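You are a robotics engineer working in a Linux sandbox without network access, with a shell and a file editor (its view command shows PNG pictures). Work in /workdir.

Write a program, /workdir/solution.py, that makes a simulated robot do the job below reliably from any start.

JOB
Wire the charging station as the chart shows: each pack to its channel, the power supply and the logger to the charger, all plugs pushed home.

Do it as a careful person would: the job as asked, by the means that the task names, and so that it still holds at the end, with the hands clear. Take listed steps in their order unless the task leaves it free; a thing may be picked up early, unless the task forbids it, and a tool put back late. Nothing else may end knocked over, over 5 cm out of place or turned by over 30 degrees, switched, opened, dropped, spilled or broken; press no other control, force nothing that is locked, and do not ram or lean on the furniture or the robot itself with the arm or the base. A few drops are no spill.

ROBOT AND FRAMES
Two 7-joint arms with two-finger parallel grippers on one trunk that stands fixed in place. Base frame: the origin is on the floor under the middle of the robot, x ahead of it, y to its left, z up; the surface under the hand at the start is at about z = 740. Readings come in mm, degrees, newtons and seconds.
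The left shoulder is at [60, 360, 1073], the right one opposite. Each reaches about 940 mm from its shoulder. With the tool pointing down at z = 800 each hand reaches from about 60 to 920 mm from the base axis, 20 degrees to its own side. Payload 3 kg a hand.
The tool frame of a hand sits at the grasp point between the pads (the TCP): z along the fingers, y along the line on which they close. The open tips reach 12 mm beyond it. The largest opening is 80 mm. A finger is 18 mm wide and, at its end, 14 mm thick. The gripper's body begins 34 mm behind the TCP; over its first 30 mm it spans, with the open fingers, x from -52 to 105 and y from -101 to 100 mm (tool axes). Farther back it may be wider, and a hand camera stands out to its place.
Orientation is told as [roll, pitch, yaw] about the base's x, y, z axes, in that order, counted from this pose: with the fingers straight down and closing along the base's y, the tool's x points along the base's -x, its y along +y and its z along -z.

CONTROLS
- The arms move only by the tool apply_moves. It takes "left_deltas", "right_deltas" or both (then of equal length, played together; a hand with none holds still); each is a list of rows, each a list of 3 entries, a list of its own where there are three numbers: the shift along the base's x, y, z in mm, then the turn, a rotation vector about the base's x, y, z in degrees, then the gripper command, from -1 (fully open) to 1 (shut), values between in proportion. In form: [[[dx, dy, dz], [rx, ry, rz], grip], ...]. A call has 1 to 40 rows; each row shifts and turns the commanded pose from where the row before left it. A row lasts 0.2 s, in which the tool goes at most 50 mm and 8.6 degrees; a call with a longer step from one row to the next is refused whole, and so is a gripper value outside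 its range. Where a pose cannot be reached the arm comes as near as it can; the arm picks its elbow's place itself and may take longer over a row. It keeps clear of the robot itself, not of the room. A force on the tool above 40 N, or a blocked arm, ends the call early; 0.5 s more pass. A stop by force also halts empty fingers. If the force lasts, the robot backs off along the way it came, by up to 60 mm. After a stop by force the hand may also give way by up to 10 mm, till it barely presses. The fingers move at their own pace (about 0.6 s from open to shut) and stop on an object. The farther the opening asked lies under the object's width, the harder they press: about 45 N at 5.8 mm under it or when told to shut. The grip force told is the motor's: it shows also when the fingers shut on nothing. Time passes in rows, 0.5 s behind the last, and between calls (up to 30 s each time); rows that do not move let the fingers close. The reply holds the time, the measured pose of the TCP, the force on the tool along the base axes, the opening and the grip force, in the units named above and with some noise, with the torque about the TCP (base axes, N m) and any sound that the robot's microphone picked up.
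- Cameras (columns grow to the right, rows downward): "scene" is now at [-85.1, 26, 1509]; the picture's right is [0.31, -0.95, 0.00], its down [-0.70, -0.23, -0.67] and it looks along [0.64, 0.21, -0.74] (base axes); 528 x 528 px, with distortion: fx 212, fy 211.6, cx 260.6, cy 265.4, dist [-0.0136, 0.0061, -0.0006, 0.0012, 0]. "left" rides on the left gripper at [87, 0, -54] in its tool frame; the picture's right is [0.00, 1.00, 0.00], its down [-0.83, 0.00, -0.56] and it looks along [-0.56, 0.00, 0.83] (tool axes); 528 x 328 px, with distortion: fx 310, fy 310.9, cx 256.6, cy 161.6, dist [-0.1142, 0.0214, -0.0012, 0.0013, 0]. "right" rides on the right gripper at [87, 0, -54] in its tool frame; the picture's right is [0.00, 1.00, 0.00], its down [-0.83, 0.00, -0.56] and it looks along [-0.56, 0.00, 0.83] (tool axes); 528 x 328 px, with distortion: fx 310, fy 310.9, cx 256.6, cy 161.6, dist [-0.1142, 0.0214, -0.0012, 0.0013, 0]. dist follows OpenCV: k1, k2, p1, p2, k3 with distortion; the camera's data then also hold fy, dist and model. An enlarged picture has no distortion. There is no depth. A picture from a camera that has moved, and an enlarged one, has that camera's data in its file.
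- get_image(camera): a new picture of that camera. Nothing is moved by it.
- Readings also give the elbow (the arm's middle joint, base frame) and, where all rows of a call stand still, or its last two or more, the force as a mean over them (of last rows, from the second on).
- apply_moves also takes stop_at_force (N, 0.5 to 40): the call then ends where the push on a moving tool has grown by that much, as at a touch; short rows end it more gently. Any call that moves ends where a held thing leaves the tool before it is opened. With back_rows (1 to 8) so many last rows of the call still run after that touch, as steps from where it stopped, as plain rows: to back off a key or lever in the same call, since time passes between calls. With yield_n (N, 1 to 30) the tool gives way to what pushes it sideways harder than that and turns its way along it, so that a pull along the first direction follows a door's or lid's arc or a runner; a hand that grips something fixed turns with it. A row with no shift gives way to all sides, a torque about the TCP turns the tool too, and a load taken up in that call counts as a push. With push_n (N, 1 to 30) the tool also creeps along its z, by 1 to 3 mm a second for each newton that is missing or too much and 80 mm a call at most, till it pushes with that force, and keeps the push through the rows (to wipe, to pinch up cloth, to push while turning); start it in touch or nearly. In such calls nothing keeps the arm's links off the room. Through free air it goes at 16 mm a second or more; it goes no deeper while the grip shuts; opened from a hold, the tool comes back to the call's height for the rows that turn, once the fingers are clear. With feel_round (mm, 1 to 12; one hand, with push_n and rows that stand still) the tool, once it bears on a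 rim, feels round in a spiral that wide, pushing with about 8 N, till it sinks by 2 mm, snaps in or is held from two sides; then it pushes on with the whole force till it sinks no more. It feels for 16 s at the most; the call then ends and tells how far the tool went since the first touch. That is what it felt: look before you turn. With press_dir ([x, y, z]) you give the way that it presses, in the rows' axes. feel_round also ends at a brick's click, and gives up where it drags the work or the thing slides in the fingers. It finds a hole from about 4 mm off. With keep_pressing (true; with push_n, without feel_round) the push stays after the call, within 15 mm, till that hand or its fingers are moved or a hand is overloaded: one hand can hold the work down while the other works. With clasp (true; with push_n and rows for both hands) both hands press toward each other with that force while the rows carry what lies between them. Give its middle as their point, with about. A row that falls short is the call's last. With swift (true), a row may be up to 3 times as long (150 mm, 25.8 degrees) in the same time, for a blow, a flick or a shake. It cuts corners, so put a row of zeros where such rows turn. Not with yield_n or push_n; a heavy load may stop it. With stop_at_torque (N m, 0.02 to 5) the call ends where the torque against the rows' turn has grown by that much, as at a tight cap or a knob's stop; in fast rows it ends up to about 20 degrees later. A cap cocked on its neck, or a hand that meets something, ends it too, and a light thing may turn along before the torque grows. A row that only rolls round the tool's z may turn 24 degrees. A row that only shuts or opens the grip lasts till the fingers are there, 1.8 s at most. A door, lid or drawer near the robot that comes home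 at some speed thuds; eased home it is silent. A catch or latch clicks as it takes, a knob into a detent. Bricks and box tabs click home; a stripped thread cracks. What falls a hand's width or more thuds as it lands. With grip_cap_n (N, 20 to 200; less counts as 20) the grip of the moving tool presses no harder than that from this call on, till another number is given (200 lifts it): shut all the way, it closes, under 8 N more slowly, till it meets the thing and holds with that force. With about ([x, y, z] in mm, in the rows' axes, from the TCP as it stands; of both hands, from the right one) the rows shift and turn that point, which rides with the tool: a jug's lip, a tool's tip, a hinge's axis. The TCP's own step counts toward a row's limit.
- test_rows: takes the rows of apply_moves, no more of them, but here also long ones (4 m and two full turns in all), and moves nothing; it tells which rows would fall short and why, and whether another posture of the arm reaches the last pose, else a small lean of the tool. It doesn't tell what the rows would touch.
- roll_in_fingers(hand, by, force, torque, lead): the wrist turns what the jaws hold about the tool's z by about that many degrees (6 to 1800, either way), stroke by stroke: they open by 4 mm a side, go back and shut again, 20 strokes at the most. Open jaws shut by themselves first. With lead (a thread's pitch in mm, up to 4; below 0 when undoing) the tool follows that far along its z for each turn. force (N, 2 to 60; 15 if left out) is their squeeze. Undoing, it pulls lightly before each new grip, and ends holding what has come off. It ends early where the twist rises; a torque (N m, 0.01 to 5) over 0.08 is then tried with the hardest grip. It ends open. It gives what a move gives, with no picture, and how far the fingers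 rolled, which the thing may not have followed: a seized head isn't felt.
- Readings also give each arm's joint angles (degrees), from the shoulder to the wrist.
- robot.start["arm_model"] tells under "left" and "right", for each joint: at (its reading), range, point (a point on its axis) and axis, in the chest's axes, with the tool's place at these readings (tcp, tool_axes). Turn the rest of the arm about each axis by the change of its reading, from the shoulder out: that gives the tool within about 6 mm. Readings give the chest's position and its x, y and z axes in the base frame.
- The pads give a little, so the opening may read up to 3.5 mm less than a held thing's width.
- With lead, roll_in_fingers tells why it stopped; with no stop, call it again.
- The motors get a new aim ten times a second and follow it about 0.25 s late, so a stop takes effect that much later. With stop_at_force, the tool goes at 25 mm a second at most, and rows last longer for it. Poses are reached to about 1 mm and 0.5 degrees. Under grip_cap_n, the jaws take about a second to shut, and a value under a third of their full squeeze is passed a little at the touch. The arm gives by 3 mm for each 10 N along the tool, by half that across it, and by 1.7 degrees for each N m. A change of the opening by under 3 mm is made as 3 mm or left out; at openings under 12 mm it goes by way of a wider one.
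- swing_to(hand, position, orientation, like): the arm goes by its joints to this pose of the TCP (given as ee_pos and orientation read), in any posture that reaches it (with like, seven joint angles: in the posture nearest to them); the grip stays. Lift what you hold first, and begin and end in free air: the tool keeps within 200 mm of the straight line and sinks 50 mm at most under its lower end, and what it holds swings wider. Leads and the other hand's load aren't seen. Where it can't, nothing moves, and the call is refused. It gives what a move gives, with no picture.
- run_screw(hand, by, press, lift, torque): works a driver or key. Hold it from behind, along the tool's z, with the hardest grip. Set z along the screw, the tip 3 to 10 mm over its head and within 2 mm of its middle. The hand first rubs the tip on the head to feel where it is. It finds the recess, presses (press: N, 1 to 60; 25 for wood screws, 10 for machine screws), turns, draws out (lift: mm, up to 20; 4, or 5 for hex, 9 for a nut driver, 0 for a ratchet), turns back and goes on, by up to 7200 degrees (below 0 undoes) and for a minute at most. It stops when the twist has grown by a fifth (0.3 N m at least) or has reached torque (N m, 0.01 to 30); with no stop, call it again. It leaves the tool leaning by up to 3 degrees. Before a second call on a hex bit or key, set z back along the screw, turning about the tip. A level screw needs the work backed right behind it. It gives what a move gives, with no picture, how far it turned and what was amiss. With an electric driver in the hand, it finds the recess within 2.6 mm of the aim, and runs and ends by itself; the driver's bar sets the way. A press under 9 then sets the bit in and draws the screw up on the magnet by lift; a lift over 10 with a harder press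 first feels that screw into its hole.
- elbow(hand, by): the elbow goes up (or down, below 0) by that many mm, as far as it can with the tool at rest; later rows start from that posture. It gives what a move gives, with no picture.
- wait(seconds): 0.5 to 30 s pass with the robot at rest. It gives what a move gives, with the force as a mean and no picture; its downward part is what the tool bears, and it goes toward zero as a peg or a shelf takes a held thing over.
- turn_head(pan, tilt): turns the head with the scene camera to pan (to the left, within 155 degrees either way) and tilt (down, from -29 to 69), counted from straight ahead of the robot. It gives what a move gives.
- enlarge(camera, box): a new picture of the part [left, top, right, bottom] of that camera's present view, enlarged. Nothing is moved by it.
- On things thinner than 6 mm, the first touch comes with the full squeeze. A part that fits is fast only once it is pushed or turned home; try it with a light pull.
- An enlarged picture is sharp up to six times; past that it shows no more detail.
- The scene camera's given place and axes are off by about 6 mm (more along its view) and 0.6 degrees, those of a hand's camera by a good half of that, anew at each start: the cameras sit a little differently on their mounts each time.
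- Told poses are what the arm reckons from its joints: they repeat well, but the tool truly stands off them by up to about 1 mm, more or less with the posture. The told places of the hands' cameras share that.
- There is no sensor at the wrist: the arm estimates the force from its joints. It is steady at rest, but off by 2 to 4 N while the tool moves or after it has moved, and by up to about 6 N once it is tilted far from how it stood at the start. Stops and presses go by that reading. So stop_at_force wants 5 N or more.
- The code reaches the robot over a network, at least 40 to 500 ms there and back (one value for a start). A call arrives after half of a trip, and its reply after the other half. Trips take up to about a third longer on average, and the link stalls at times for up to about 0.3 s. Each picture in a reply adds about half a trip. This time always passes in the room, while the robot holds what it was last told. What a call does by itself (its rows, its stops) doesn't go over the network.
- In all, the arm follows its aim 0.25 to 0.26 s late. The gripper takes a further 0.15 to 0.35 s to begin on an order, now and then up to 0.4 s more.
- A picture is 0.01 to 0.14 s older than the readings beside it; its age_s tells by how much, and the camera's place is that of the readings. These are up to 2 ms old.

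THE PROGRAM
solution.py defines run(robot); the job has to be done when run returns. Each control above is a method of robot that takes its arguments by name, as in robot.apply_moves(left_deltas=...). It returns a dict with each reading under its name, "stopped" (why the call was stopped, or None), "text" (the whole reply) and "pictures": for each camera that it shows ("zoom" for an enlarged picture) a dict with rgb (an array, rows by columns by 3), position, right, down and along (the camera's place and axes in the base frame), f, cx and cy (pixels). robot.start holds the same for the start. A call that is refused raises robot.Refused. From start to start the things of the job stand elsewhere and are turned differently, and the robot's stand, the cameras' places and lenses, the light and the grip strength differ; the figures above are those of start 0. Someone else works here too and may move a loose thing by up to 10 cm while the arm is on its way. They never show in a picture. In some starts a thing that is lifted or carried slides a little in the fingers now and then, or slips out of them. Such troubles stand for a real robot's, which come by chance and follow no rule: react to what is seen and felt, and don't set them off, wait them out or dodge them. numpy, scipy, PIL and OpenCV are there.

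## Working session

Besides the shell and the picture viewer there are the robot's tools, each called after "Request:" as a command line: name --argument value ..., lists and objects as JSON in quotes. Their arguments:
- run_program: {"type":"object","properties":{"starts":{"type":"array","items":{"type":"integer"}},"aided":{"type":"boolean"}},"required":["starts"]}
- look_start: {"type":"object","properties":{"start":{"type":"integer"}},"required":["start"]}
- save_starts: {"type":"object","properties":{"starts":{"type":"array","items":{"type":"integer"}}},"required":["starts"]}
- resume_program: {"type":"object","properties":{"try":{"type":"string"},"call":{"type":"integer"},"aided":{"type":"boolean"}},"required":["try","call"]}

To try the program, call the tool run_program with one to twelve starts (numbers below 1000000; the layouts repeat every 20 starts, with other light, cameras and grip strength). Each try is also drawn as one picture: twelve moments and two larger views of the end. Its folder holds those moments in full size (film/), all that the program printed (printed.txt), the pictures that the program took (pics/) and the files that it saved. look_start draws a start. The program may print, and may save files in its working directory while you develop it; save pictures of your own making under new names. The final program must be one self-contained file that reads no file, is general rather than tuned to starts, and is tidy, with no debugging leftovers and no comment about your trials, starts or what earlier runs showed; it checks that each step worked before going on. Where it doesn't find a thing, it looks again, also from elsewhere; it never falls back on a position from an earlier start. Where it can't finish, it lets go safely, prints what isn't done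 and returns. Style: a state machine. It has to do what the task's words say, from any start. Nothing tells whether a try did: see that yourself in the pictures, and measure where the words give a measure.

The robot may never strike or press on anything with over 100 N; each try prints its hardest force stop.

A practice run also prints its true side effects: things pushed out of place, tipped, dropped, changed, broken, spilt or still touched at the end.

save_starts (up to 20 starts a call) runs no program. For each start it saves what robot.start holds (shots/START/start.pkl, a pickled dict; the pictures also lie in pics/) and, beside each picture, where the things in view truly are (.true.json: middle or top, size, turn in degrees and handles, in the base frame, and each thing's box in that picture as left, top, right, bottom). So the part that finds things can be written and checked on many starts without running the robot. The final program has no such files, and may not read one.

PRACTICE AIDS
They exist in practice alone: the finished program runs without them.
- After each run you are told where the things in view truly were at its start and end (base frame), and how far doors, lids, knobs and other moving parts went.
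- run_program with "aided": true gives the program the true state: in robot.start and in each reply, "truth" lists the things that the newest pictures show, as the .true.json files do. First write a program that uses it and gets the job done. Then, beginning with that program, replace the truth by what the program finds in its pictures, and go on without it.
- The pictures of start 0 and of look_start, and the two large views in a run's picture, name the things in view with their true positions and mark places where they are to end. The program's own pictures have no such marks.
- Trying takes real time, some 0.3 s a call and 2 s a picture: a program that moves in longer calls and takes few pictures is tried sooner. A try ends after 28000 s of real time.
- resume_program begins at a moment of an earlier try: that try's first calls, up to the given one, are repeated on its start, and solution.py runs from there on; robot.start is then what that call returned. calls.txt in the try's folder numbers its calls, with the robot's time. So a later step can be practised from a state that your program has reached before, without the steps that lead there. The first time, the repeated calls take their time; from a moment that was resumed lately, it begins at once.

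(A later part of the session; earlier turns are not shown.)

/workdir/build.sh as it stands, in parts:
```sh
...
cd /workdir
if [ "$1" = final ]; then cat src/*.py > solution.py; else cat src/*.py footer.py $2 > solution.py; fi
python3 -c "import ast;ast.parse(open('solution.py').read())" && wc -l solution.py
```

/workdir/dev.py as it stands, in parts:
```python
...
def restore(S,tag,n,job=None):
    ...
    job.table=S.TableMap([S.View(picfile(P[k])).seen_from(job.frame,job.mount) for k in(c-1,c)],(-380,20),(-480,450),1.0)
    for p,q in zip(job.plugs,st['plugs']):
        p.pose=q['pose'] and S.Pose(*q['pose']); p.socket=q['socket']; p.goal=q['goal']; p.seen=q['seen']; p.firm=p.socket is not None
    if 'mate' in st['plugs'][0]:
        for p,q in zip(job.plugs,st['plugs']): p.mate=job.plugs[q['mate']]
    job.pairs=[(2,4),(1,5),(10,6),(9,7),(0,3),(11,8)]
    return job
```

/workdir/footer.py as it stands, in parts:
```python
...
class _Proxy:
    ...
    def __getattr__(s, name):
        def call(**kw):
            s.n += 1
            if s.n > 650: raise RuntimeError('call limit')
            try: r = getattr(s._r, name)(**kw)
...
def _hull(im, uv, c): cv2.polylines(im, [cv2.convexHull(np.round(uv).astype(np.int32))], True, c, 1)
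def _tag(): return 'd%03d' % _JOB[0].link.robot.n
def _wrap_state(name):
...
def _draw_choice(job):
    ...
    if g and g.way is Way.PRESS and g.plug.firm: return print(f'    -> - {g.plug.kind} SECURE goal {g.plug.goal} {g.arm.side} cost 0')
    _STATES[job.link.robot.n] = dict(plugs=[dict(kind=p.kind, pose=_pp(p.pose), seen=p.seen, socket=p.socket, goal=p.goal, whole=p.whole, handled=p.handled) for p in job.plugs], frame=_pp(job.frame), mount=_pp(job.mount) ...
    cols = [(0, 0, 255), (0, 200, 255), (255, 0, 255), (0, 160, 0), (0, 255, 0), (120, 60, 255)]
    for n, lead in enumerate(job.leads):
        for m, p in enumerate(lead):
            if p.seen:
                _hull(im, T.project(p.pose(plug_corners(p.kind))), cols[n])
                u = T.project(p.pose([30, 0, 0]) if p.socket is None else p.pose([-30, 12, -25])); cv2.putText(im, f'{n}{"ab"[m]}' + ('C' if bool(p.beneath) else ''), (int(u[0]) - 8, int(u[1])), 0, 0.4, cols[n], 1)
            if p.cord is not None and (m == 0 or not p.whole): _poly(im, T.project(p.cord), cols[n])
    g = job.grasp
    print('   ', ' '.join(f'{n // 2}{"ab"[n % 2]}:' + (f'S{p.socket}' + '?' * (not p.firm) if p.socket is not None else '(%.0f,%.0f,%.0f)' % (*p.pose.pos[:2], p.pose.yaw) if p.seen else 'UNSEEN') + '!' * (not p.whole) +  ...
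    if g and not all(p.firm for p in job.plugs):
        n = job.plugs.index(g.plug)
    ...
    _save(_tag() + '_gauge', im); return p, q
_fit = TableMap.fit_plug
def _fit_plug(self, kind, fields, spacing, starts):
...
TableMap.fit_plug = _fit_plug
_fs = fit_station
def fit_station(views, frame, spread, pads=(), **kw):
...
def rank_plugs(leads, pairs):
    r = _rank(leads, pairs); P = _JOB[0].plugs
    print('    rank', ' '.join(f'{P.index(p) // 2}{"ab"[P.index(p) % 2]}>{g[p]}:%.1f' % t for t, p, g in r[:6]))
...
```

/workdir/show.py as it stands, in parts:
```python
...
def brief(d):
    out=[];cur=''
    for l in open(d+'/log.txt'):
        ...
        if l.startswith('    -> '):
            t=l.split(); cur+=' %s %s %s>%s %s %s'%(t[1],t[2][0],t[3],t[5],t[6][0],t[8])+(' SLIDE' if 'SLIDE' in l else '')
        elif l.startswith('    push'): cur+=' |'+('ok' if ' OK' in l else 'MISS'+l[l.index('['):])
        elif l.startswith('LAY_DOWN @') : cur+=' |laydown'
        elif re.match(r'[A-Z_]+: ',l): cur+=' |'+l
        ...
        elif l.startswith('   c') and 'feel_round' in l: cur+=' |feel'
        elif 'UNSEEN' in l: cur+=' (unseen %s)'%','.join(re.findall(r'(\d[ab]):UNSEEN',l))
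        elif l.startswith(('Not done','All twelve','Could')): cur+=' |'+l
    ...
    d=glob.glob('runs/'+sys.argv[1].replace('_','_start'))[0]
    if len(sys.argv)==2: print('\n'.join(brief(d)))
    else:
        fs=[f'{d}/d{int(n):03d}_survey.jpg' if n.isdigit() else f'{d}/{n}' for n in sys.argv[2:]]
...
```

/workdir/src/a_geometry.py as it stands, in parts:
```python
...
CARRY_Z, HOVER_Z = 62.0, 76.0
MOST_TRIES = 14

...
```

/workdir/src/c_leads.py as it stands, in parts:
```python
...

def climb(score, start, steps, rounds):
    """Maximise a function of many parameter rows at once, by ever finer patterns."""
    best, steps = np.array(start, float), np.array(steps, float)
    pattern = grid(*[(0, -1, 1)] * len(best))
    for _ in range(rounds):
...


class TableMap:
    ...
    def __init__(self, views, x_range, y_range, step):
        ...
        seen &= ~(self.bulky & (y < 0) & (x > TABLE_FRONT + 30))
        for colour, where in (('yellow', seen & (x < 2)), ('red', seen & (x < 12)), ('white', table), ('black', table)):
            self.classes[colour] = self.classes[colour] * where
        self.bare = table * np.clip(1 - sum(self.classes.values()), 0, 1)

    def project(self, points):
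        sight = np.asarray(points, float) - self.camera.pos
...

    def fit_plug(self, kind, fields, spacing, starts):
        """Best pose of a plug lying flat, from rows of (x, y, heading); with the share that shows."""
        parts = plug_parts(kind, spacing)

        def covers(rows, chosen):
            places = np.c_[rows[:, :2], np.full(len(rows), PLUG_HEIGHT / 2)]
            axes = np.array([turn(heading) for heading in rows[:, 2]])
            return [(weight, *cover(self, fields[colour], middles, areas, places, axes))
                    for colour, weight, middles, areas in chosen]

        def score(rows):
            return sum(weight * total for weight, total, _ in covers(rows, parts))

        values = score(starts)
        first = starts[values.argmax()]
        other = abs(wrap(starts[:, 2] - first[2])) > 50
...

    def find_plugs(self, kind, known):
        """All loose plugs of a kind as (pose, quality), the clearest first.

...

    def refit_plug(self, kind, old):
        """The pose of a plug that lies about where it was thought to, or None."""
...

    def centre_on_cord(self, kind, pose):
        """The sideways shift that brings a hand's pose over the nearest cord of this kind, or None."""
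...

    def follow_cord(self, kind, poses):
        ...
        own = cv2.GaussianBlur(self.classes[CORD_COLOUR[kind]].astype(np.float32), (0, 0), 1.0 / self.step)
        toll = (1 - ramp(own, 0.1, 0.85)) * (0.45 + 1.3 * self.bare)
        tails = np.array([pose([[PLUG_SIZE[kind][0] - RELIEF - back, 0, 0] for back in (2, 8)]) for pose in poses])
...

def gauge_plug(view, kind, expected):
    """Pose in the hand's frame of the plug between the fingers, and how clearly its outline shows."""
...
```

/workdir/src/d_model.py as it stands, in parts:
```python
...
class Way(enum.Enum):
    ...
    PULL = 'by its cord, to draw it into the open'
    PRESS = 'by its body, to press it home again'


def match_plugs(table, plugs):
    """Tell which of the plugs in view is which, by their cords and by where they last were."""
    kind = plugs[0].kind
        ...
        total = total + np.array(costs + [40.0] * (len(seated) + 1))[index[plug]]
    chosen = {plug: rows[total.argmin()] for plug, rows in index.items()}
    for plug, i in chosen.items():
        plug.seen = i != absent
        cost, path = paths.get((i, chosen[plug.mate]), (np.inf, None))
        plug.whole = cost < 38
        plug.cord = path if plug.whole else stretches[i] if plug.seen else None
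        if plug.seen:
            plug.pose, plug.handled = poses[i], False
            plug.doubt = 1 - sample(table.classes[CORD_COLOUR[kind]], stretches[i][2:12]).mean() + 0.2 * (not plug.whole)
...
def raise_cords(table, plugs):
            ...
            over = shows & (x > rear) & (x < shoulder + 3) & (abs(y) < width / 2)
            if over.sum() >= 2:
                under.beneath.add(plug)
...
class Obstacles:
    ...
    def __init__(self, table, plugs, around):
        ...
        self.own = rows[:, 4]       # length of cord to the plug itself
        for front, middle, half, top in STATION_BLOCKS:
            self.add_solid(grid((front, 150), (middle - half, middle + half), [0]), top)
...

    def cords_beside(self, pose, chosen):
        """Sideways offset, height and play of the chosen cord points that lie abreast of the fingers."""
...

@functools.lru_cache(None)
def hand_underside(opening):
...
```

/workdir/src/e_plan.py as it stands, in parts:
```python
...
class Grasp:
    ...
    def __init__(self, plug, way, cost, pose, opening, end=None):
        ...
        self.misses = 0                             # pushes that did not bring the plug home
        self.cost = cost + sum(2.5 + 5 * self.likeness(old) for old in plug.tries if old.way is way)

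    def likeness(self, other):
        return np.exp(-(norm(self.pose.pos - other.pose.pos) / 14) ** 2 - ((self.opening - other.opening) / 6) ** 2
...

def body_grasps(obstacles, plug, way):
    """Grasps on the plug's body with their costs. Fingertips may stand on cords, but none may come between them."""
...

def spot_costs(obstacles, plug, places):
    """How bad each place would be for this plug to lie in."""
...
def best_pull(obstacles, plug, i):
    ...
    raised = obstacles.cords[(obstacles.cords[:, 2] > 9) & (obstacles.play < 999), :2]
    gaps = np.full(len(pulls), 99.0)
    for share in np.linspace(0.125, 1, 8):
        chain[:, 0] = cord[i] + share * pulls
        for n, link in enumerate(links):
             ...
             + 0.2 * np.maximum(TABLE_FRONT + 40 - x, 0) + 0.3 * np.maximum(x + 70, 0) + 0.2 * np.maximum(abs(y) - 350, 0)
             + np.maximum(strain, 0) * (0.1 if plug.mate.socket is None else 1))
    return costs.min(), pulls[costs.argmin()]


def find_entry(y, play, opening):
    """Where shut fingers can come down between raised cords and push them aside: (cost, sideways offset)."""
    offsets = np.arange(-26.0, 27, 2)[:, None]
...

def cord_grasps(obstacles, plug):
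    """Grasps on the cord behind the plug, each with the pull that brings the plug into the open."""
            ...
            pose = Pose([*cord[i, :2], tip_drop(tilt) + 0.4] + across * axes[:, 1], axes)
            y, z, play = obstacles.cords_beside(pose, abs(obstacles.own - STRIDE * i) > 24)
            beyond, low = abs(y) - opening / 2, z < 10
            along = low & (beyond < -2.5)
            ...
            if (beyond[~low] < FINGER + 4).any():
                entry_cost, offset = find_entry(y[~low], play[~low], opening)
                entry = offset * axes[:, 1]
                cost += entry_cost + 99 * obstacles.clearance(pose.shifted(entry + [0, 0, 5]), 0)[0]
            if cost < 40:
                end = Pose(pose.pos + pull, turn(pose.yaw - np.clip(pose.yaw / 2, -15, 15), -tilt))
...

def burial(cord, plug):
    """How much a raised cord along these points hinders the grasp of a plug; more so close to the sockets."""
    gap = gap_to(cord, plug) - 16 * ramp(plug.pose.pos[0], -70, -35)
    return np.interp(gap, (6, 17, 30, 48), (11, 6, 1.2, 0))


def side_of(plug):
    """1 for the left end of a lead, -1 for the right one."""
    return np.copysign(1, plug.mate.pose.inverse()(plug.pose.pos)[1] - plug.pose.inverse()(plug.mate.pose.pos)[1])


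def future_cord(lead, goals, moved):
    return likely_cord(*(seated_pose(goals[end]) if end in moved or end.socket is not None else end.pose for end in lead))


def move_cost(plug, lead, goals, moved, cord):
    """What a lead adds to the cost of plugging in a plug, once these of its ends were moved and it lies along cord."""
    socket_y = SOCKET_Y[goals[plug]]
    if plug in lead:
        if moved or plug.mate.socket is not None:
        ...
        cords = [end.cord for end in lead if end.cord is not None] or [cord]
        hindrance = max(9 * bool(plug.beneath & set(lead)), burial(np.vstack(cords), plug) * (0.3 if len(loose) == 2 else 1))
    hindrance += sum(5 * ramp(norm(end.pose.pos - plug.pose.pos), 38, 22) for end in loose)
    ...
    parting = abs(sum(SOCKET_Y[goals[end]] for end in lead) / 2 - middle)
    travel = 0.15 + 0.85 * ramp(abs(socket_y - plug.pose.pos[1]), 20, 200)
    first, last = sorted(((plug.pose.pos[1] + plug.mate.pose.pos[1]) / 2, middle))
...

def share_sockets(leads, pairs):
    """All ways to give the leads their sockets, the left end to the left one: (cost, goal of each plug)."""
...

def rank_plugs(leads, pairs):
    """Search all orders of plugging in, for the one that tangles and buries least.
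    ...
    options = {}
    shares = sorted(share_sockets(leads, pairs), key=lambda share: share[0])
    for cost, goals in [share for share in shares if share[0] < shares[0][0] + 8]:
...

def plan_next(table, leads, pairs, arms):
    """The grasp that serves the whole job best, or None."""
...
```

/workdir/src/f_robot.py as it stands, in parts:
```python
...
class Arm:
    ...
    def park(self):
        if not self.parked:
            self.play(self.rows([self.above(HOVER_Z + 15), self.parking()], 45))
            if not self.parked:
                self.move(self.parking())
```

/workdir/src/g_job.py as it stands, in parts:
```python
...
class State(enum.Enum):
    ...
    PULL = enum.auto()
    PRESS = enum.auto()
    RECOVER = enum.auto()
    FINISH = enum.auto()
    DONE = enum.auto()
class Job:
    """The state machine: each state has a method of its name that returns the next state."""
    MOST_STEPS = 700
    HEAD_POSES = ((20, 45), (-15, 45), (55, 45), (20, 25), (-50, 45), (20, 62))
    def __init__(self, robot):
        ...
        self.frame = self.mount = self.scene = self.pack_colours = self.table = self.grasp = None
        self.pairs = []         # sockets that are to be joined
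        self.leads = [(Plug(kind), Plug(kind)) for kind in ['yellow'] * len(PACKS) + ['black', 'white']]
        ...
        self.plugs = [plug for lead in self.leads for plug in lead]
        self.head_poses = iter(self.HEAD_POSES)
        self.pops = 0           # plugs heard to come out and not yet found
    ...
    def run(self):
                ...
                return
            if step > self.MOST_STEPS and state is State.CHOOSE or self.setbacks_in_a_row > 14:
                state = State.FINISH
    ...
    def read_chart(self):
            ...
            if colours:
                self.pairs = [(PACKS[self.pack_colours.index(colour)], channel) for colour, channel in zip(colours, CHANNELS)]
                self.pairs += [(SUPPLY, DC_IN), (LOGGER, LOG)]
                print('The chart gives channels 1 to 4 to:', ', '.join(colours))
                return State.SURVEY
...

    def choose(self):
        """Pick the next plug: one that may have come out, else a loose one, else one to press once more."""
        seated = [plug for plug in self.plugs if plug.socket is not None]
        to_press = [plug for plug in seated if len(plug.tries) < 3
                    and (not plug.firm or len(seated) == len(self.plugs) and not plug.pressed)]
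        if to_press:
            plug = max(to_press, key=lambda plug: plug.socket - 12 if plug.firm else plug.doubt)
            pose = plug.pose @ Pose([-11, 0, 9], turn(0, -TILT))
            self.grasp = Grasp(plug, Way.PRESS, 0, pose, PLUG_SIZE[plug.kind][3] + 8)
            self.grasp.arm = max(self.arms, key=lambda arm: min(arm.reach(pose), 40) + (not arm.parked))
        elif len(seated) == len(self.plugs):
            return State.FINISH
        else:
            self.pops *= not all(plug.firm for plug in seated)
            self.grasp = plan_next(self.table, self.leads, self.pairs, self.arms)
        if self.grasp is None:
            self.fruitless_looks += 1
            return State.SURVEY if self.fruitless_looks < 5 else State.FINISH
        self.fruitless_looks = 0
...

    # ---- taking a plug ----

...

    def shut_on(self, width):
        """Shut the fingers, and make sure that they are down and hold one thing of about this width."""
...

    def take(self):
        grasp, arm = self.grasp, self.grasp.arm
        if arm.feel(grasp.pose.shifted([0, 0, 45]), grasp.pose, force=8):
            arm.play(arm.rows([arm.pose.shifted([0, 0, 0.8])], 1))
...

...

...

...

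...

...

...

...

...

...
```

```bash
cd /workdir && cp -r src old/src_v2 && cp solution.py old/sol_013.py && python3 - <<'EOF'
import re
def sub(f, a, b, n=1):
    s=open(f).read(); assert s.count(a)>=1,(f,a); assert n!=1 or s.count(a)==1,(f,a,s.count(a)); open(f,'w').write(s.replace(a,b))
def between(f, a, b, new):
    s=open(f).read(); i=s.index(a); j=s.index(b,i) if b else len(s); open(f,'w').write(s[:i]+new+s[j:])
A,C,D,E,F,G=('src/'+n for n in('a_geometry.py','c_leads.py','d_model.py','e_plan.py','f_robot.py','g_job.py'))
sub(A,"MOST_TRIES = 14","SWEEP_GAP = 1.3    # between a plug and fingertips that pass over it\nMOST_TRIES = 30")

# ---- seeing
sub(C,"(('yellow', seen & (x < 2)), ('red', seen & (x < 12)), ('white', table), ('black', table))","(('yellow', seen & (x < 2)), ('red', seen & (x < 2)), ('white', table), ('black', table))")
sub(C,"        self.bare = table * np.clip(1 - sum(self.classes.values()), 0, 1)\n","        self.bare = table * np.clip(1 - sum(self.classes.values()), 0, 1)\n        self.station = station\n")
sub(C,"(0.45 + 1.3 * self.bare)","(0.45 + 1.3 * (self.bare + self.station))")
between(C,"    def fit_plug(self","    def find_plugs",'''    def fit_plug(self, kind, fields, spacing, starts):
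        """Best pose of a plug lying flat, from rows of (x, y, heading); with the share that shows."""
        parts = plug_parts(kind, spacing)

        def match(rows):
            return match_plug(self, fields, parts, np.insert(rows, [2, 3, 3], [PLUG_HEIGHT / 2, 0, 0], 1))

        values = match(starts)[0]
        first = starts[values.argmax()]
        other = abs(wrap(starts[:, 2] - first[2])) > 50
        seeds = [first] + ([starts[other][values[other].argmax()]] if other.any() else [])
        best, _ = max((climb(lambda rows: match(rows)[0], seed, (2, 2, 8), 4) for seed in seeds), key=lambda result: result[1])
        return level_pose([best[0], best[1], PLUG_HEIGHT / 2, wrap(best[2])]), np.divide(*match(best[None]))[0]

''')
sub(C,"def climb(score",'''def match_plug(view, fields, parts, rows):
    """Evidence for a plug at poses given as rows of (x, y, z, yaw, pitch, roll), and the most that it could be."""
    axes = Rotation.from_euler('ZYX', rows[:, 3:], degrees=True).as_matrix()
    return sum(weight * np.array(cover(view, fields[colour], middles, areas, rows[:, :3], axes))
               for colour, weight, middles, areas in parts)


def climb(score''')
between(C,"    def refit_plug(self","    def centre_on_cord","")
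sub(C,"def gauge_plug(view",'''def locate_plug(maps, kind, old, sight):
    """The pose of a plug in close views, or None. It may be propped up, hang by its cord or lie on its side.

    old: where it would be if it lay flat, as seen along sight. The last view is the one from the hand's way down.
    """
    parts, corners = plug_parts(kind, 2.5), plug_corners(kind)
    fields = [near.fields(kind, 2.5) for near in maps]

    def match(rows):
        return sum(match_plug(near, field, parts, rows) for near, field in zip(maps, fields))

    def score(rows):
        lowest = rows[:, 2] + (Rotation.from_euler('ZYX', rows[:, 3:], degrees=True).as_matrix()[:, 2] @ corners.T).min(1)
        return match(rows)[0] - 12 * np.minimum(lowest, 0) ** 2 - 0.4 * abs(rows[:, 4]) - 0.15 * abs(rows[:, 5])

    starts = np.array([[*(old([along, across, 0]) + rise * sight / sight[2]), old.yaw + yaw, pitch, roll]
                       for along, across, rise, yaw, pitch, roll in grid(
                           (-5, 0, 5), (-4, 0, 4), (0, 4, 9, 15, 22, 30), (-24, -12, 0, 12, 24), (-15, 0, 20, 40),
                           [0] if kind == 'black' else (0, 90))])
    best, _ = climb(score, starts[score(starts).argmax()], (2, 2, 2, 6, 8, 0 if kind == 'black' else 16), 3)
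    if best[2] < PLUG_HEIGHT / 2 + 3.5 and abs(best[4]) < 9 and abs(best[5]) < 30:
        pose, quality = maps[-1].fit_plug(kind, fields[-1], 2.5, best[None, [0, 1, 3]])
    else:
        pose, quality = Pose(best[:3], turn(best[3], best[4])), np.divide(*match(best[None]))[0]
    astray = norm(np.cross(pose.pos - old.pos, sight / norm(sight)))
    return pose if quality > 0.3 and astray < 9 and abs(wrap(pose.yaw - old.yaw)) < 35 else None


def gauge_plug(view''')
sub(C,"    pattern = grid(*[(0, -1, 1)] * len(best))","    pattern = grid(*[(0, -1, 1) if step else [0] for step in steps])")

# ---- model
sub(D,"    PRESS = 'by its body, to press it home again'\n","    PRESS = 'by its body, to press it home again'\n    UNPLUG = 'by its body, to take it out of a wrong socket'\n")
sub(D,"""    chosen = {plug: rows[total.argmin()] for plug, rows in index.items()}
""","""    chosen = {plug: rows[total.argmin()] for plug, rows in index.items()}
    for a, b in itertools.permutations(plugs, 2):
        now, other = ([link[chosen[p], chosen[q]] for p, q in ends]
                      for ends in (((a, a.mate), (b, b.mate)), ((a, b), (a.mate, b.mate))))
        if b is not a.mate and max(other) < 17 and sum(other) < sum(now) - 9:
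            join(a.mate, b.mate)
            join(a, b)
""")
sub(D,'''def match_plugs(table, plugs):
    """Tell which of the plugs in view is which, by their cords and by where they last were."""''','''def join(first, second):
    first.mate, second.mate = second, first


def match_plugs(table, plugs):
    """Tell which of the plugs in view is which, by their cords and by where they last were.

    Two leads exchange ends if their cords clearly show that they were mixed up.
    """''')
sub(D,"            if over.sum() >= 2:","            if under in (plug, plug.mate):\n                over &= (along if under is plug else along[::-1]) > 40\n            if over.sum() >= 2:")
sub(D,"""        for front, middle, half, top in STATION_BLOCKS:""","""        self.loops = [plug for plug in plugs if plug.whole and None not in (plug.socket, plug.mate.socket)]
        for front, middle, half, top in STATION_BLOCKS:""")
between(D,"    def cords_beside","@functools",'''    def cords_around(self, pose, chosen):
        """The chosen cord points near a hand: how far ahead and to the left of its fingertips, how high, and their play."""
        x, y, z = ((self.cords - pose([0, 0, -FINGER_TIP]) * [1, 1, 0]) @ turn(pose.yaw)).T
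        near = chosen & (np.hypot(x, y) < 70)
        return x[near], y[near], z[near], self.play[near]

    def cords_beside(self, pose, chosen):
        """Sideways offset, height and play of the chosen cord points that lie abreast of the fingers."""
        x, y, z, play = self.cords_around(pose, chosen)
        abreast = (x < 11.5) & (x > z * np.tan(np.radians(pose.pitch)) - 11.5)
        return y[abreast], z[abreast], play[abreast]


''')

# ---- plan
sub(E,"sum(2.5 + 5 * self.likeness(old)","sum(1 + 6 * self.likeness(old)")
between(E,"def body_grasps","def spot_costs",'''ENTRIES = grid((0, -12, 12, -24, 24), range(-30, 31, 2), [0])


def find_entry(obstacles, pose, opening, raised, level):
    """Where shut fingers can come down to a level between raised cords, to push them aside: (cost, offset)."""
    x, y, z, play = obstacles.cords_around(pose, raised)
    lean = (z - level) * np.tan(np.radians(-pose.pitch))

    def gaps(offsets, half_width):
        ahead = x - offsets[:, :1]
        return np.maximum(np.maximum(ahead, -ahead - lean) - 9, abs(y - offsets[:, 1:2]) - half_width) - CORD_RADIUS

    pushed = gaps(ENTRIES[:1] * 0, opening / 2 + FINGER)[0] < 0
    gap = gaps(ENTRIES, FINGER).min(1, initial=99)
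    bending = (0.6 * norm(ENTRIES) + opening / 2) / (play[pushed].min(initial=999) + 8)
    costs = (1.5 + 0.03 * norm(ENTRIES) + 0.04 * abs(ENTRIES[:, 0]) + 0.5 * np.maximum(6 - gap, 0) + 3 * bending
             + 3 * ramp(z[pushed].min(initial=99) - level, 6, 0) + 99 * ((gap < -1) | (bending > 1)))
    low = pose.shifted([0, 0, level + tip_drop(pose.pitch) - pose.pos[2]])
    for n in np.argsort(costs)[:12]:
        offset = turn(pose.yaw) @ ENTRIES[n]
        if costs[n] < 99 and all(obstacles.clearance(low.shifted(share * offset), 0)[0] == 0 for share in (1, 0.5)):
            return costs[n], offset
    return np.inf, None


def body_grasps(obstacles, plug, way):
    """Grasps on the plug's body with their costs.

    Fingertips may stand on cords, but none may come between them; cords above the plug can be pushed aside first.
    """
    width = PLUG_SIZE[plug.kind][3]
    if way is Way.PLUG_IN:
        options = grid((0, -8, 8, -16, 16, -24, 24), (TILT, 21, 10), (-8, -11), (6, 3, 10), (0, -2.5, 2.5))
    else:
        options = grid((0, -15, 15, -30, 30, 180, 165, 195), (5, TILT, 24), (-5, -11, 1, 7), (6, 3, 10), [0])
    x, y, z = plug.pose.inverse()(obstacles.cords[obstacles.own > 30]).T
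    overhung = (((x > 0) & (x < 23) & (abs(y) < width / 2 + 4) & (z > 4)).any()
                or obstacles.loose[obstacles.cells(plug.pose(grid((5, 11, 17), (-6, 0, 6), [0])))].max() > PLUG_HEIGHT + 1)
    others, level = obstacles.own > 14, PLUG_HEIGHT + SWEEP_GAP
    raised = others & (obstacles.cords[:, 2] > level + 0.5)
    grasps = []
    for (askew, tilt, along, slack, across), sweep in itertools.product(options, (False, True)):
        skew = np.radians(abs(wrap(2 * askew) / 2))
        opening = round(width / np.cos(skew) + 18 * np.tan(skew) + 2 * (slack + abs(across)))
        pose = Pose([*plug.pose([along, across, 0])[:2], tip_drop(tilt) + 1.0], turn(wrap(plug.pose.yaw + askew), -tilt))
        y, z, play = obstacles.cords_beside(pose, others & ~(raised & sweep))
        beyond = abs(y) - opening / 2
        nearest_raised, nearest = beyond[z > 6].min(initial=99), beyond.min(initial=99)
        least_play = play[(z > 6) & (beyond < FINGER + 1)].min(initial=999)
        if nearest_raised < 2 or least_play < 25 or abs(pose.yaw) > 125:
            continue
        rise, graze = obstacles.clearance(pose, opening)
        rise = max(rise, 3.3 * (nearest < FINGER + 2))
        highest = 5.3 - 9 * np.sin(np.radians(tilt)) - 1 if plug.kind == 'black' else 4.2
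        if rise > highest:
            continue
        entry_cost, entry = find_entry(obstacles, pose, opening, raised, level) if sweep else (0, None)
        cost = (2 * rise / highest + 0.25 * graze + np.interp(nearest_raised, (2, 7, 14, 22), (8, 4, 2.5, 0))
                + 4 * ramp(least_play, 70, 25) + ramp(nearest, 21, 16) + 14 * skew ** 2 + 0.2 * abs(slack - 6)
                + 0.15 * abs(across) + 0.08 * abs(tilt - options[0, 1]) + 0.12 * abs(along - options[0, 2])
                + 2 * bool(plug.beneath) + entry_cost)
        if cost < np.inf:
            grasp = Grasp(plug, way, cost, pose.shifted([0, 0, rise]), opening)
            square = Pose(plug.pose([along, 0, grasp.pose.pos[2] - PLUG_HEIGHT / 2]),
                          turn(plug.pose.yaw + 180 * round(askew / 180), -tilt))
            grasp.hold, grasp.entry = square.inverse() @ plug.pose, entry
            if overhung and along < 0:
                grasp.slide = -32 * plug.pose.axes[:, 0]
            grasps.append(grasp)
    return grasps


''')
between(E,"def find_entry(y, play","def cord_grasps","")
sub(E,"""    gaps = np.full(len(pulls), 99.0)
    for share in np.linspace(0.125, 1, 8):
""","""    gaps, shares = np.full(len(pulls), 99.0), np.linspace(0.125, 1, 8)
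    for share in shares:
""")
sub(E,"""             + np.maximum(strain, 0) * (0.1 if plug.mate.socket is None else 1))
""","""             + np.maximum(strain, 0) * (0.1 if plug.mate.socket is None else 1))
    for end in obstacles.loops:
        hooked = norm((cord[i] + shares[:, None, None] * pulls)[..., None, :2] - end.cord[:, :2]).min((0, 2)) < 18
        spanned = norm(chain[:, 0] - end.tail) + norm(chain[:, 0] - end.mate.tail)
        costs += 0.3 * hooked * np.maximum(spanned - (CORD_LENGTH - 68), 0)
""")
sub(E,"""            y, z, play = obstacles.cords_beside(pose, abs(obstacles.own - STRIDE * i) > 24)
""","""            others = abs(obstacles.own - STRIDE * i) > 24
            y, z, play = obstacles.cords_beside(pose, others)
""")
sub(E,"""                entry_cost, offset = find_entry(y[~low], play[~low], opening)
                entry = offset * axes[:, 1]
                cost += entry_cost + 99 * obstacles.clearance(pose.shifted(entry + [0, 0, 5]), 0)[0]
""","""                entry_cost, entry = find_entry(obstacles, pose, opening, others & (obstacles.cords[:, 2] >= 10), 5.4)
                cost += entry_cost
""")
between(E,"def burial","def future_cord",'''def burial(cord, plug):
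    """How much a raised cord along these points hinders the grasp of a plug.

    It is hard to push aside close to the sockets, and far from them, where it comes down to the table.
    """
    x = plug.pose.pos[0]
    gap = gap_to(cord, plug) - 16 * ramp(x, -60, -30)
    return np.interp(x, (-160, -120, -65, -35), (6.5, 3.5, 3.5, 8)) * np.interp(gap, (8, 20, 32, 48), (1, 0.7, 0.2, 0))


def side_of(plug):
    """1 for the left end of a lead, -1 for the right one: so plugged in, the cord has no loop."""
    if not plug.whole:
        return np.copysign(1, plug.mate.pose.inverse()(plug.pose.pos)[1] - plug.pose.inverse()(plug.mate.pose.pos)[1])
    steps = np.diff(np.vstack([plug.pose.pos, plug.cord[2:-2:2], plug.mate.pose.pos]), axis=0)
    return np.copysign(1, wrap(np.diff(np.degrees(np.arctan2(steps[:, 1], steps[:, 0])))).sum())


''')
sub(E,"hindrance = max(9 * bool(","hindrance = max(7 * bool(")
sub(E,"travel = 0.15 + 0.85 * ramp","travel = 0.5 + 0.5 * ramp")
between(E,"def share_sockets","def rank_plugs",'''def share_sockets(leads, partner):
    """All ways to give the leads their sockets, the left end to the left one: (cost, goal of each plug)."""
    fresh = [(a, b) if side_of(a) > 0 else (b, a) for a, b in leads if a.socket is None and b.socket is None]
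    settled = {}
    for end in itertools.chain(*leads):
        if end.socket is not None:
            settled.update({end: end.socket, end.mate: partner[end.socket]})
    free = [pair for pair in partner.items() if pair[0] < pair[1] and pair[0] not in settled.values()]
    for share in itertools.permutations(free, len(fresh)):
        if all(lead[0].kind == SOCKET_KIND[pair[0]] for lead, pair in zip(fresh, share)):
            goals = dict(zip(itertools.chain(*fresh), itertools.chain(*share)))
            cost = sum(0.6 * ((end.pose.pos[1] - SOCKET_Y[goal]) / 100) ** 2 for end, goal in goals.items())
            yield cost, {**settled, **goals}


''')
sub(E,"def rank_plugs(leads, pairs)","def rank_plugs(leads, partner)")
sub(E,"share_sockets(leads, pairs), key","share_sockets(leads, partner), key")
between(E,"def plan_next",None,'''def plan_next(table, plugs, partner, arms):
    """The grasp that serves the whole job best, or None."""
    leads = [(a, b) for a, b in itertools.combinations(plugs, 2) if a.mate is b and a.pose and b.pose]
    least, best = np.inf, None
    for total, plug, goals in rank_plugs(leads, partner):
        total += 0.7 * len(plug.tries)
        if total < least and plug.seen and len(plug.tries) < MOST_TRIES:
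            plug.goal = goals[plug]
            grasp = plan_grasp(table, plugs, plug, arms)
            if grasp and total + 0.3 * grasp.cost < least:
                least, best = total + 0.3 * grasp.cost, grasp
    return best


def misplaced(plugs, partner):
    """The seated plugs that join, or are bound to join, sockets that do not belong together."""
    owner = {plug.socket: plug for plug in plugs if plug.socket is not None}
    return [plug for socket, plug in owner.items()
            if plug.mate.socket not in (None, partner[socket]) or owner.get(partner[socket], plug.mate) is not plug.mate]


''')

# ---- job
sub(G,"    PRESS = enum.auto()\n","    PRESS = enum.auto()\n    UNPLUG = enum.auto()\n")
sub(G,"MOST_STEPS = 700","MOST_STEPS = 900")
between(G,"        self.pairs = []  ","        self.head_poses",'''        self.partner = {}       # for each socket, the one that it is to be joined to
        self.plugs = [Plug(kind) for kind in sorted(SOCKET_KIND, reverse=True)]
        for first, second in zip(self.plugs[::2], self.plugs[1::2]):
            join(first, second)
''')
sub(G,"""                self.pairs = [(PACKS[self.pack_colours.index(colour)], channel) for colour, channel in zip(colours, CHANNELS)]
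                self.pairs += [(SUPPLY, DC_IN), (LOGGER, LOG)]
""","""                packs = [PACKS[self.pack_colours.index(colour)] for colour in colours]
                for device, port in [*zip(packs, CHANNELS), (SUPPLY, DC_IN), (LOGGER, LOG)]:
                    self.partner.update({device: port, port: device})
""")
sub(G,"State.SURVEY if self.pairs else","State.SURVEY if self.partner else")
sub(G,"self.setbacks_in_a_row > 14","self.setbacks_in_a_row > 2 * MOST_TRIES")
between(G,"    def choose(self)","        if self.grasp is None:\n",'''    def choose(self):
        """Pick the next plug: one that may have come out, a misplaced one, a loose one, or one to press once more."""
        seated = [plug for plug in self.plugs if plug.socket is not None]
        doubtful = [plug for plug in seated if not plug.firm and len(plug.tries) < 3]
        wrong = misplaced(self.plugs, self.partner)
        unpressed = [plug for plug in seated if not plug.pressed and len(plug.tries) < 3]
        if doubtful:
            self.grasp = self.seated_grasp(max(doubtful, key=lambda plug: plug.doubt), Way.PRESS)
        elif wrong:
            self.grasp = self.seated_grasp(min(wrong, key=lambda plug: len(plug.tries) - (plug.socket in CHANNELS)), Way.UNPLUG)
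        elif len(seated) < len(self.plugs):
            self.pops *= not all(plug.firm for plug in seated)
            self.grasp = plan_next(self.table, self.plugs, self.partner, self.arms)
        elif unpressed:
            self.grasp = self.seated_grasp(max(unpressed, key=lambda plug: plug.socket), Way.PRESS)
        else:
            return State.FINISH
''')
between(G,"    # ---- taking a plug ----","    def shut_on",'''    def seated_grasp(self, plug, way):
        pose = plug.pose @ Pose([-11, 0, 9], turn(0, -TILT))
        grasp = Grasp(plug, way, 0, pose, PLUG_SIZE[plug.kind][3] + 8)
        grasp.arm = max(self.arms, key=lambda arm: min(arm.reach(pose), 40) + (not arm.parked))
        return grasp

    # ---- taking a plug ----

    def approach(self):
        """Hover over the plug and see, from two sides, how it lies now."""
        grasp, arm, plug = self.grasp, self.grasp.arm, self.grasp.plug
        arm.opening = grasp.opening
        hovers = [grasp.pose.shifted([0, 0, HOVER_Z - grasp.pose.pos[2]])]
        if plug.socket is not None:
            arm.move(arm.above(HOVER_Z), *hovers)
            return State.PRESS if grasp.way is Way.PRESS else State.UNPLUG
        if grasp.way is not Way.PULL:
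            asides = [Pose(hovers[0].pos + [0, 0, 10], turn(grasp.pose.yaw + angle, -8)) for angle in (-42, 42)]
            hovers.insert(0, max(asides, key=lambda pose: min(arm.reach(pose), 20) - 0.1 * abs(pose.yaw)))
        x, y, _ = grasp.pose.pos
        maps = []
        for hover in hovers:
            arm.move(arm.above(HOVER_Z), hover)
            maps.append(TableMap([arm.look()], (x - 65, x + 65), (y - 65, y + 65), 0.4))
        if grasp.way is Way.PULL:
            shift = maps[0].centre_on_cord(plug.kind, grasp.pose.shifted(-grasp.across * grasp.pose.axes[:, 1]))
            if shift is None:
                raise Setback(f'the cord of the {plug.kind} plug is not where it was')
            grasp.pose = grasp.pose.shifted(shift)
            return State.PINCH
        pose = locate_plug(maps, plug.kind, plug.pose, self.table.camera.pos - plug.pose.pos)
        if pose is None:
            raise Setback(f'the {plug.kind} plug is not where it was')
        grasp.follow(pose)
        return State.TAKE

    def part_cords(self, low):
        """Come down beside the grasp with shut fingers, and push the raised cords out of the way."""
        grasp, arm = self.grasp, self.grasp.arm
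        entry = low.shifted(grasp.entry)
        arm.grip(0)
        if arm.feel(entry.shifted([0, 0, HOVER_Z - 10 - low.pos[2]]), entry, entry, low, force=8):
            raise Setback('the fingers did not get down between the cords')
        arm.grip(grasp.opening)

''')
between(G,"    def take(self)","    def holds_squarely",'''    def take(self):
        grasp, arm, plug = self.grasp, self.grasp.arm, self.grasp.plug
        if grasp.entry is not None:
            level = plug.pose(plug_corners(plug.kind))[:, 2].max() + SWEEP_GAP
            self.part_cords(grasp.pose.shifted([0, 0, level + tip_drop(grasp.pose.pitch) - grasp.pose.pos[2]]))
        over = grasp.pose.shifted([0, 0, min(arm.pose.pos[2] - grasp.pose.pos[2], 45)])
        if arm.feel(over, grasp.pose, force=8):
            arm.play(arm.rows([arm.pose.shifted([0, 0, 0.8])], 1))
        grasp.hold = grasp.hold.shifted((grasp.pose.pos - arm.pose.pos)[2] * grasp.pose.axes[2])
        self.shut_on(PLUG_SIZE[plug.kind][3])
        if grasp.slide is not None:
            self.draw(arm.pose.shifted(grasp.slide + [0, 0, 4]))
        return State.GAUGE if grasp.way is Way.PLUG_IN and self.holds_squarely() else State.LAY_DOWN

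    def draw(self, end):
        """Draw what the hand holds along the table, gently; ease off where a cord of a seated plug comes taut."""
        arm = self.grasp.arm
        arm.play(arm.rows([arm.pose.shifted([0, 0, 3])], 2))
        start = arm.above(end.pos[2])
        if arm.feel(start, end, force=6, step=1.6):
            back = start.pos - arm.pose.pos
            arm.play(arm.rows([arm.pose.shifted(back * 18 / max(norm(back), 18))], 5))

''')
between(G,"    # ---- making a plug easier","    # ---- trouble",'''    def unplug(self):
        grasp, arm, plug = self.grasp, self.grasp.arm, self.grasp.plug
        arm.feel(grasp.pose, force=8)
        self.shut_on(PLUG_SIZE[plug.kind][3])
        self.pops += self.link.heard('pop')
        arm.move(arm.pose.shifted([-22, 0, 0]), step=2)
        self.link.heard('pop')
        plug.socket, plug.firm = None, False
        return State.LAY_DOWN

    # ---- making a plug easier to take ----

    def lay_down(self):
        """Lay the plug down in the open. One that is held on its side is then tipped over."""
        grasp, arm, plug = self.grasp, self.grasp.arm, self.grasp.plug
        if grasp.end is None:
            plug.pose = arm.pose @ grasp.hold
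            _, spot = find_spot(Obstacles(self.table, self.plugs, plug), plug, arm, self.arms)
            grasp.end = Pose(spot, np.eye(3)) @ grasp.hold.inverse()
        end = Pose(grasp.end.pos, turn(grasp.end.yaw, np.clip(grasp.end.pitch, -24, 10)))
        end = end.shifted([0, 0, max(tip_drop(end.pitch) - end.pos[2], 0) + 1.5])
        self.carry(end.shifted([0, 0, CARRY_Z - end.pos[2]]))
        arm.feel(end, force=8)
        plug.pose = arm.pose @ grasp.hold
        width = arm.reading('width')
        arm.grip(width + 10)
        if plug.kind != 'black' and abs(width - PLUG_HEIGHT) < 1.6:
            arm.move(arm.above(tip_drop(end.pitch) + PLUG_HEIGHT + 2))
            arm.grip(48)
            arm.feel(arm.pose.shifted(34 * end.axes[:, 1]), force=8)
        return State.SURVEY

    def pinch(self):
        """Take the cord behind a plug."""
        grasp, arm = self.grasp, self.grasp.arm
        low = grasp.pose.shifted([0, 0, 5])
        if grasp.entry is None:
            arm.feel(low.shifted([0, 0, 40]), low, force=8)
        else:
            self.part_cords(low)
        arm.feel(grasp.pose.shifted([0, 0, -5]), force=6, step=1)
        self.shut_on(4 * CORD_RADIUS)
        return State.PULL

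    def pull(self):
        grasp, arm, plug = self.grasp, self.grasp.arm, self.grasp.plug
        self.draw(grasp.end.shifted([0, 0, 8]))
        plug.pose = plug.pose.shifted((arm.pose.pos - grasp.pose.pos) * [1, 1, 0])
        arm.grip(13)
        return State.SURVEY

''')
sub(G,"        home = {plug.socket for plug in self.plugs if plug.firm}","        home = {plug.socket for plug in set(self.plugs) - set(misplaced(self.plugs, self.partner)) if plug.firm}")
sub(G,"'Not done: no plug is home in '","'Not done: the right plug is not home in '")
sub(E,"    def likeness(self, other):",'''    def follow(self, pose):
        """Carry the grasp over to where the plug turns out to be, without tilting the hand too far."""
        hand = pose @ self.plug.pose.inverse() @ self.pose
        pitch = np.clip(hand.pitch, min(self.pose.pitch, -21), 8)
        rise = max(tip_drop(pitch) + 1 - hand.pos[2], 0)
        self.pose, self.plug.pose = Pose(hand.pos + [0, 0, rise], turn(hand.yaw, pitch)), pose
        self.hold = Pose([0, 0, -rise], turn(0, hand.pitch - pitch)) @ self.hold

    def likeness(self, other):''')
sub(F,"            self.play(self.rows([self.above(HOVER_Z + 15), self.parking()], 45))\n","""            self.play(self.rows([self.above(HOVER_Z - 15)], 12) + self.rows([self.parking()], 45, self.above(HOVER_Z - 15)))\n""")
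EOF
grep -n "def rows" -A12 src/f_robot.py; grep -n "def park(" -A6 src/f_robot.py
```

```text
62:    def rows(self, poses, step):
63-        rows, now, grip = [], self.told_pose, float(np.clip(1 - self.opening / 40, -1, 1))
64-        for pose in poses:
65-            goal = self.frame @ pose
66-            shift = goal.pos - now.pos
67-            spin = Rotation.from_matrix(goal.axes @ now.axes.T).as_rotvec(degrees=True)
68-            count = int(max(norm(shift) / step, norm(spin) / 7.5)) + 1
69-            rows += [[(shift / count).tolist(), (spin / count).tolist(), grip]] * count
70-            now = goal
71-        return rows + [[[0, 0, 0], [0, 0, 0], grip]]
72-
73-    def play(self, rows, **options):
74-        """Run rows; returns whether they were stopped."""
111:    def park(self):
112-        if not self.parked:
113-            self.play(self.rows([self.above(HOVER_Z - 15)], 12) + self.rows([self.parking()], 45, self.above(HOVER_Z - 15)))
114-            if not self.parked:
115-                self.move(self.parking())
116-
117-
```

```bash
cd /workdir && python3 - <<'EOF'
def sub(f, a, b):
    s=open(f).read(); assert s.count(a)==1,(f,a,s.count(a)); open(f,'w').write(s.replace(a,b))
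def between(f, a, b, new):
    s=open(f).read(); i=s.index(a); j=s.index(b,i) if b else len(s); open(f,'w').write(s[:i]+new+s[j:])
F='src/f_robot.py'
between(F,"    def park(self)",None,'''    def park(self):
        """Leave the table, slowly while among the cords, and get out of the head camera's sight."""
        if self.pose.pos[2] < SOCKET_Z:
            self.play(self.rows([self.above(SOCKET_Z + 20)], 10))
        if not self.parked:
            self.play(self.rows([self.above(HOVER_Z + 15), self.parking()], 45))
        if not self.parked:
            self.move(self.parking())


''')
f='footer.py'
sub(f,"whole=p.whole, handled=p.handled)","whole=p.whole, handled=p.handled, mate=job.plugs.index(p.mate))")
sub(f,"    for n, lead in enumerate(job.leads):\n        for m, p in enumerate(lead):","    for n, lead in enumerate((a, b) for a, b in itertools.combinations(job.plugs, 2) if a.mate is b):\n        for m, p in enumerate(lead):")
sub(f,"""f'{n}{"ab"[m]}' + ('C'""","""_name(p) + ('C'""")
sub(f,"(0, 160, 0), (0, 255, 0), (120, 60, 255)]","(0, 160, 0), (120, 60, 255), (0, 255, 0)]")
sub(f,"def _tag():","def _name(p): n = _JOB[0].plugs.index(p); return f'{n // 2}{\"ab\"[n % 2]}'\ndef _tag():")
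sub(f,"+ 'C' * bool(p.beneath) for n, p in enumerate(job.plugs)))","+ 'C' * bool(p.beneath) + ('' if job.plugs[n ^ 1] is p.mate else '=' + _name(p.mate)) for n, p in enumerate(job.plugs)))")
sub(f,"    if g and not all(p.firm for p in job.plugs):","    if g and (g.way is Way.UNPLUG or not all(p.firm for p in job.plugs)):")
between(f,"_fit = TableMap.fit_plug","_fs = fit_station",'''_loc = locate_plug
def locate_plug(maps, kind, old, sight):
    p = _loc(maps, kind, old, sight); ims = []
    for m in maps:
        im = _im(m.rgb, 1.3); ims.append(im)
        _hull(im, m.project((p or old)(plug_corners(kind))), (0, 255, 255) if p else (255, 0, 255))
    _save(_tag() + '_near', np.hstack(ims))
    if p: print('    near', kind, p.pos, '%.0f' % p.yaw, 'shift', (p.pos - old.pos)[:2], '%.0f' % wrap(p.yaw - old.yaw), 'q 1', 'RAISED pitch %.0f z %.0f' % (p.pitch, p.pos[2]) if p.pos[2] != 6 else '')
    return p
''')
sub(f,"if s.n > 650","if s.n > 900")
sub(f,"r = _rank(leads, pairs); P","r = _rank(leads, pairs); P")
sub('show.py',"+(' SLIDE' if 'SLIDE' in l else '')","+(' SLIDE' if 'SLIDE' in l else '')+(' ENTRY' if 'ENTRY' in l else '')")
sub('show.py',"        elif l.startswith('LAY_DOWN @')","        elif 'RAISED' in l: cur+=' ('+l[l.index('pitch'):]+')'\n        elif l.startswith('LAY_DOWN @')")
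sub('show.py',"        elif 'UNSEEN' in l:","        elif l.startswith('    0a:') and '=' in l and not swapped: swapped=True; cur+=' (REPAIRED)'\n        elif 'UNSEEN' in l:")
sub('show.py',"out=[];cur=''","out=[];cur='';swapped=False")
sub('show.py',"if len(sys.argv)==2: print('\\n'.join(brief(d)))","if len(sys.argv)==2: print('\\n'.join(l for l in brief(d) if 'SECURE' not in l or '|' in l))")
sub('dev.py',"    for p,q in zip(job.plugs,st['plugs']):\n        p.pose","    if 'mate' not in st['plugs'][0]: st['plugs']=st['plugs'][:8]+st['plugs'][10:]+st['plugs'][8:10]\n    for p,q in zip(job.plugs,st['plugs']):\n        p.pose")
sub('dev.py',"job.pairs=[(2,4),(1,5),(10,6),(9,7),(0,3),(11,8)]","job.partner={a:b for p in[(2,4),(1,5),(10,6),(9,7),(0,3),(11,8)] for a,b in(p,p[::-1])}")
sub('t6.py',"job.pairs=[(2,4),(1,5),(10,6),(9,7),(0,3),(11,8)]","job.partner={a:b for p in[(2,4),(1,5),(10,6),(9,7),(0,3),(11,8)] for a,b in(p,p[::-1])}")
EOF
cat > t12.py <<'EOF'
# re-plan at saved moments: t12.py 013_44:180 ...
from dev import *
import sys,os,types
from tools_m import montage
S=types.ModuleType('S'); exec(compile(open('solution.py').read(),'/workdir/solution.py','exec'),S.__dict__)
S.Arm.park=lambda s:None; os.chdir('tmp/o'); fs=[]
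for k,a in enumerate(sys.argv[1:]):
    tag,n=a.split(':'); job=S.Job(S._Proxy(types.SimpleNamespace(start={},Refused=Exception))); S._JOB[0]=job
    restore(S,tag,int(n),job); job.link.robot.n=k; t=time.time()
    for kind in S.PLUG_SIZE: S.match_plugs(job.table,[p for p in job.plugs if p.kind==kind])
    S.sort_layers(job.table,job.plugs); S.raise_cords(job.table,job.plugs); t1=time.time()
    for arm in job.arms: arm.mount=arm.mount or S.small_pose(np.zeros(6))
    S.Arm.parked=True
    job.choose(); S.print(a,'time %.1f %.1f'%(t1-t,time.time()-t1)); fs.append('d%03d_survey.jpg'%k)
montage(fs[:8],'../m.png',2,0.9,False)
print(''.join(l for l in open('log.txt') if not l.startswith(('CHOOSE','    0a')) or '=' in l))
EOF
./build.sh dev && ls runs/013_start44/pics | grep -c true; python3 t12.py 013_40:76 013_41:148 013_41:161 013_41:229 013_44:64 013_44:180 013_44:253 013_44:445
```

```text
1875 solution.py
0
    rank 1b>4:43.7 3b>9:43.7 3a>7:46.1 2b>6:47.1 4a>8:49.9 4b>11:50.4
    -> 3b yellow PLUG_IN goal 9 left cost 2.6 [-110.3 -186.8   18.2] yaw -8 tilt 15 open 29   
013_40:76 time 1.6 0.8
    rank 3b>7:33.6 5b>0:33.6 0b>4:33.7 5a>3:40.9 3a>9:41.5 0a>2:41.8
    -> 0b yellow PLUG_IN goal 4 left cost 0.0 [-152.9  264.2   14.9] yaw -13 tilt 15 open 29   
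013_41:148 time 1.7 0.5
    rank 5b>3:30.7 3b>7:33.1 0b>4:33.3 3a>9:41.1 0a>2:41.3
    -> 0b yellow PLUG_IN goal 4 left cost 0.0 [-152.8  264.3   14.9] yaw -14 tilt 15 open 29   
013_41:161 time 1.7 1.0
    rank 3a>9:23.0 5b>3:23.0
    -> 3a yellow PLUG_IN goal 9 right cost 9.5 [ -61.1 -285.3   14.9] yaw -27 tilt 15 open 26  SLIDE ENTRY [ 8.2 16.   0. ]
013_41:229 time 1.6 1.4
    rank 1a>4:50.2 3a>7:50.5 3b>10:50.7 1b>1:51.5 2a>5:53.8 5b>0:58.8
    -> 1a yellow PLUG_IN goal 4 left cost 1.1 [-41.2 114.   15.4] yaw 14 tilt 21 open 32   
013_44:64 time 1.7 0.3
    rank 5b>0:12.8 5a>3:19.9
    -> 5b black PLUG_IN goal 0 left cost 5.3 [-98.8  20.4  14.9] yaw -52 tilt 15 open 18   ENTRY [-11.   -8.6   0. ]
013_44:180 time 1.5 0.1
    rank 5b>0:13.7
    -> 5b black PULL goal 0 left cost 18.7 [-78.5  69.2  12.4] yaw -25 tilt -0 open 17 [-112.3   -3.3   12.4]  ENTRY [-34.5 -16.9   0. ]
013_44:253 time 1.5 0.8
    0a:S9 0b:S7 1a:S5=2a 1b:S1=2b 2a:S4=1a 2b:S2=1b 3a:S6 3b:S10 4a:S11 4b:S8 5a:S3 5b:(-76,195,27)
    -> 1a yellow UNPLUG goal 5 left cost 0.0 [-20.  20.  41.] yaw 0 tilt 15 open 25   
013_44:445 time 1.6 0.0
```

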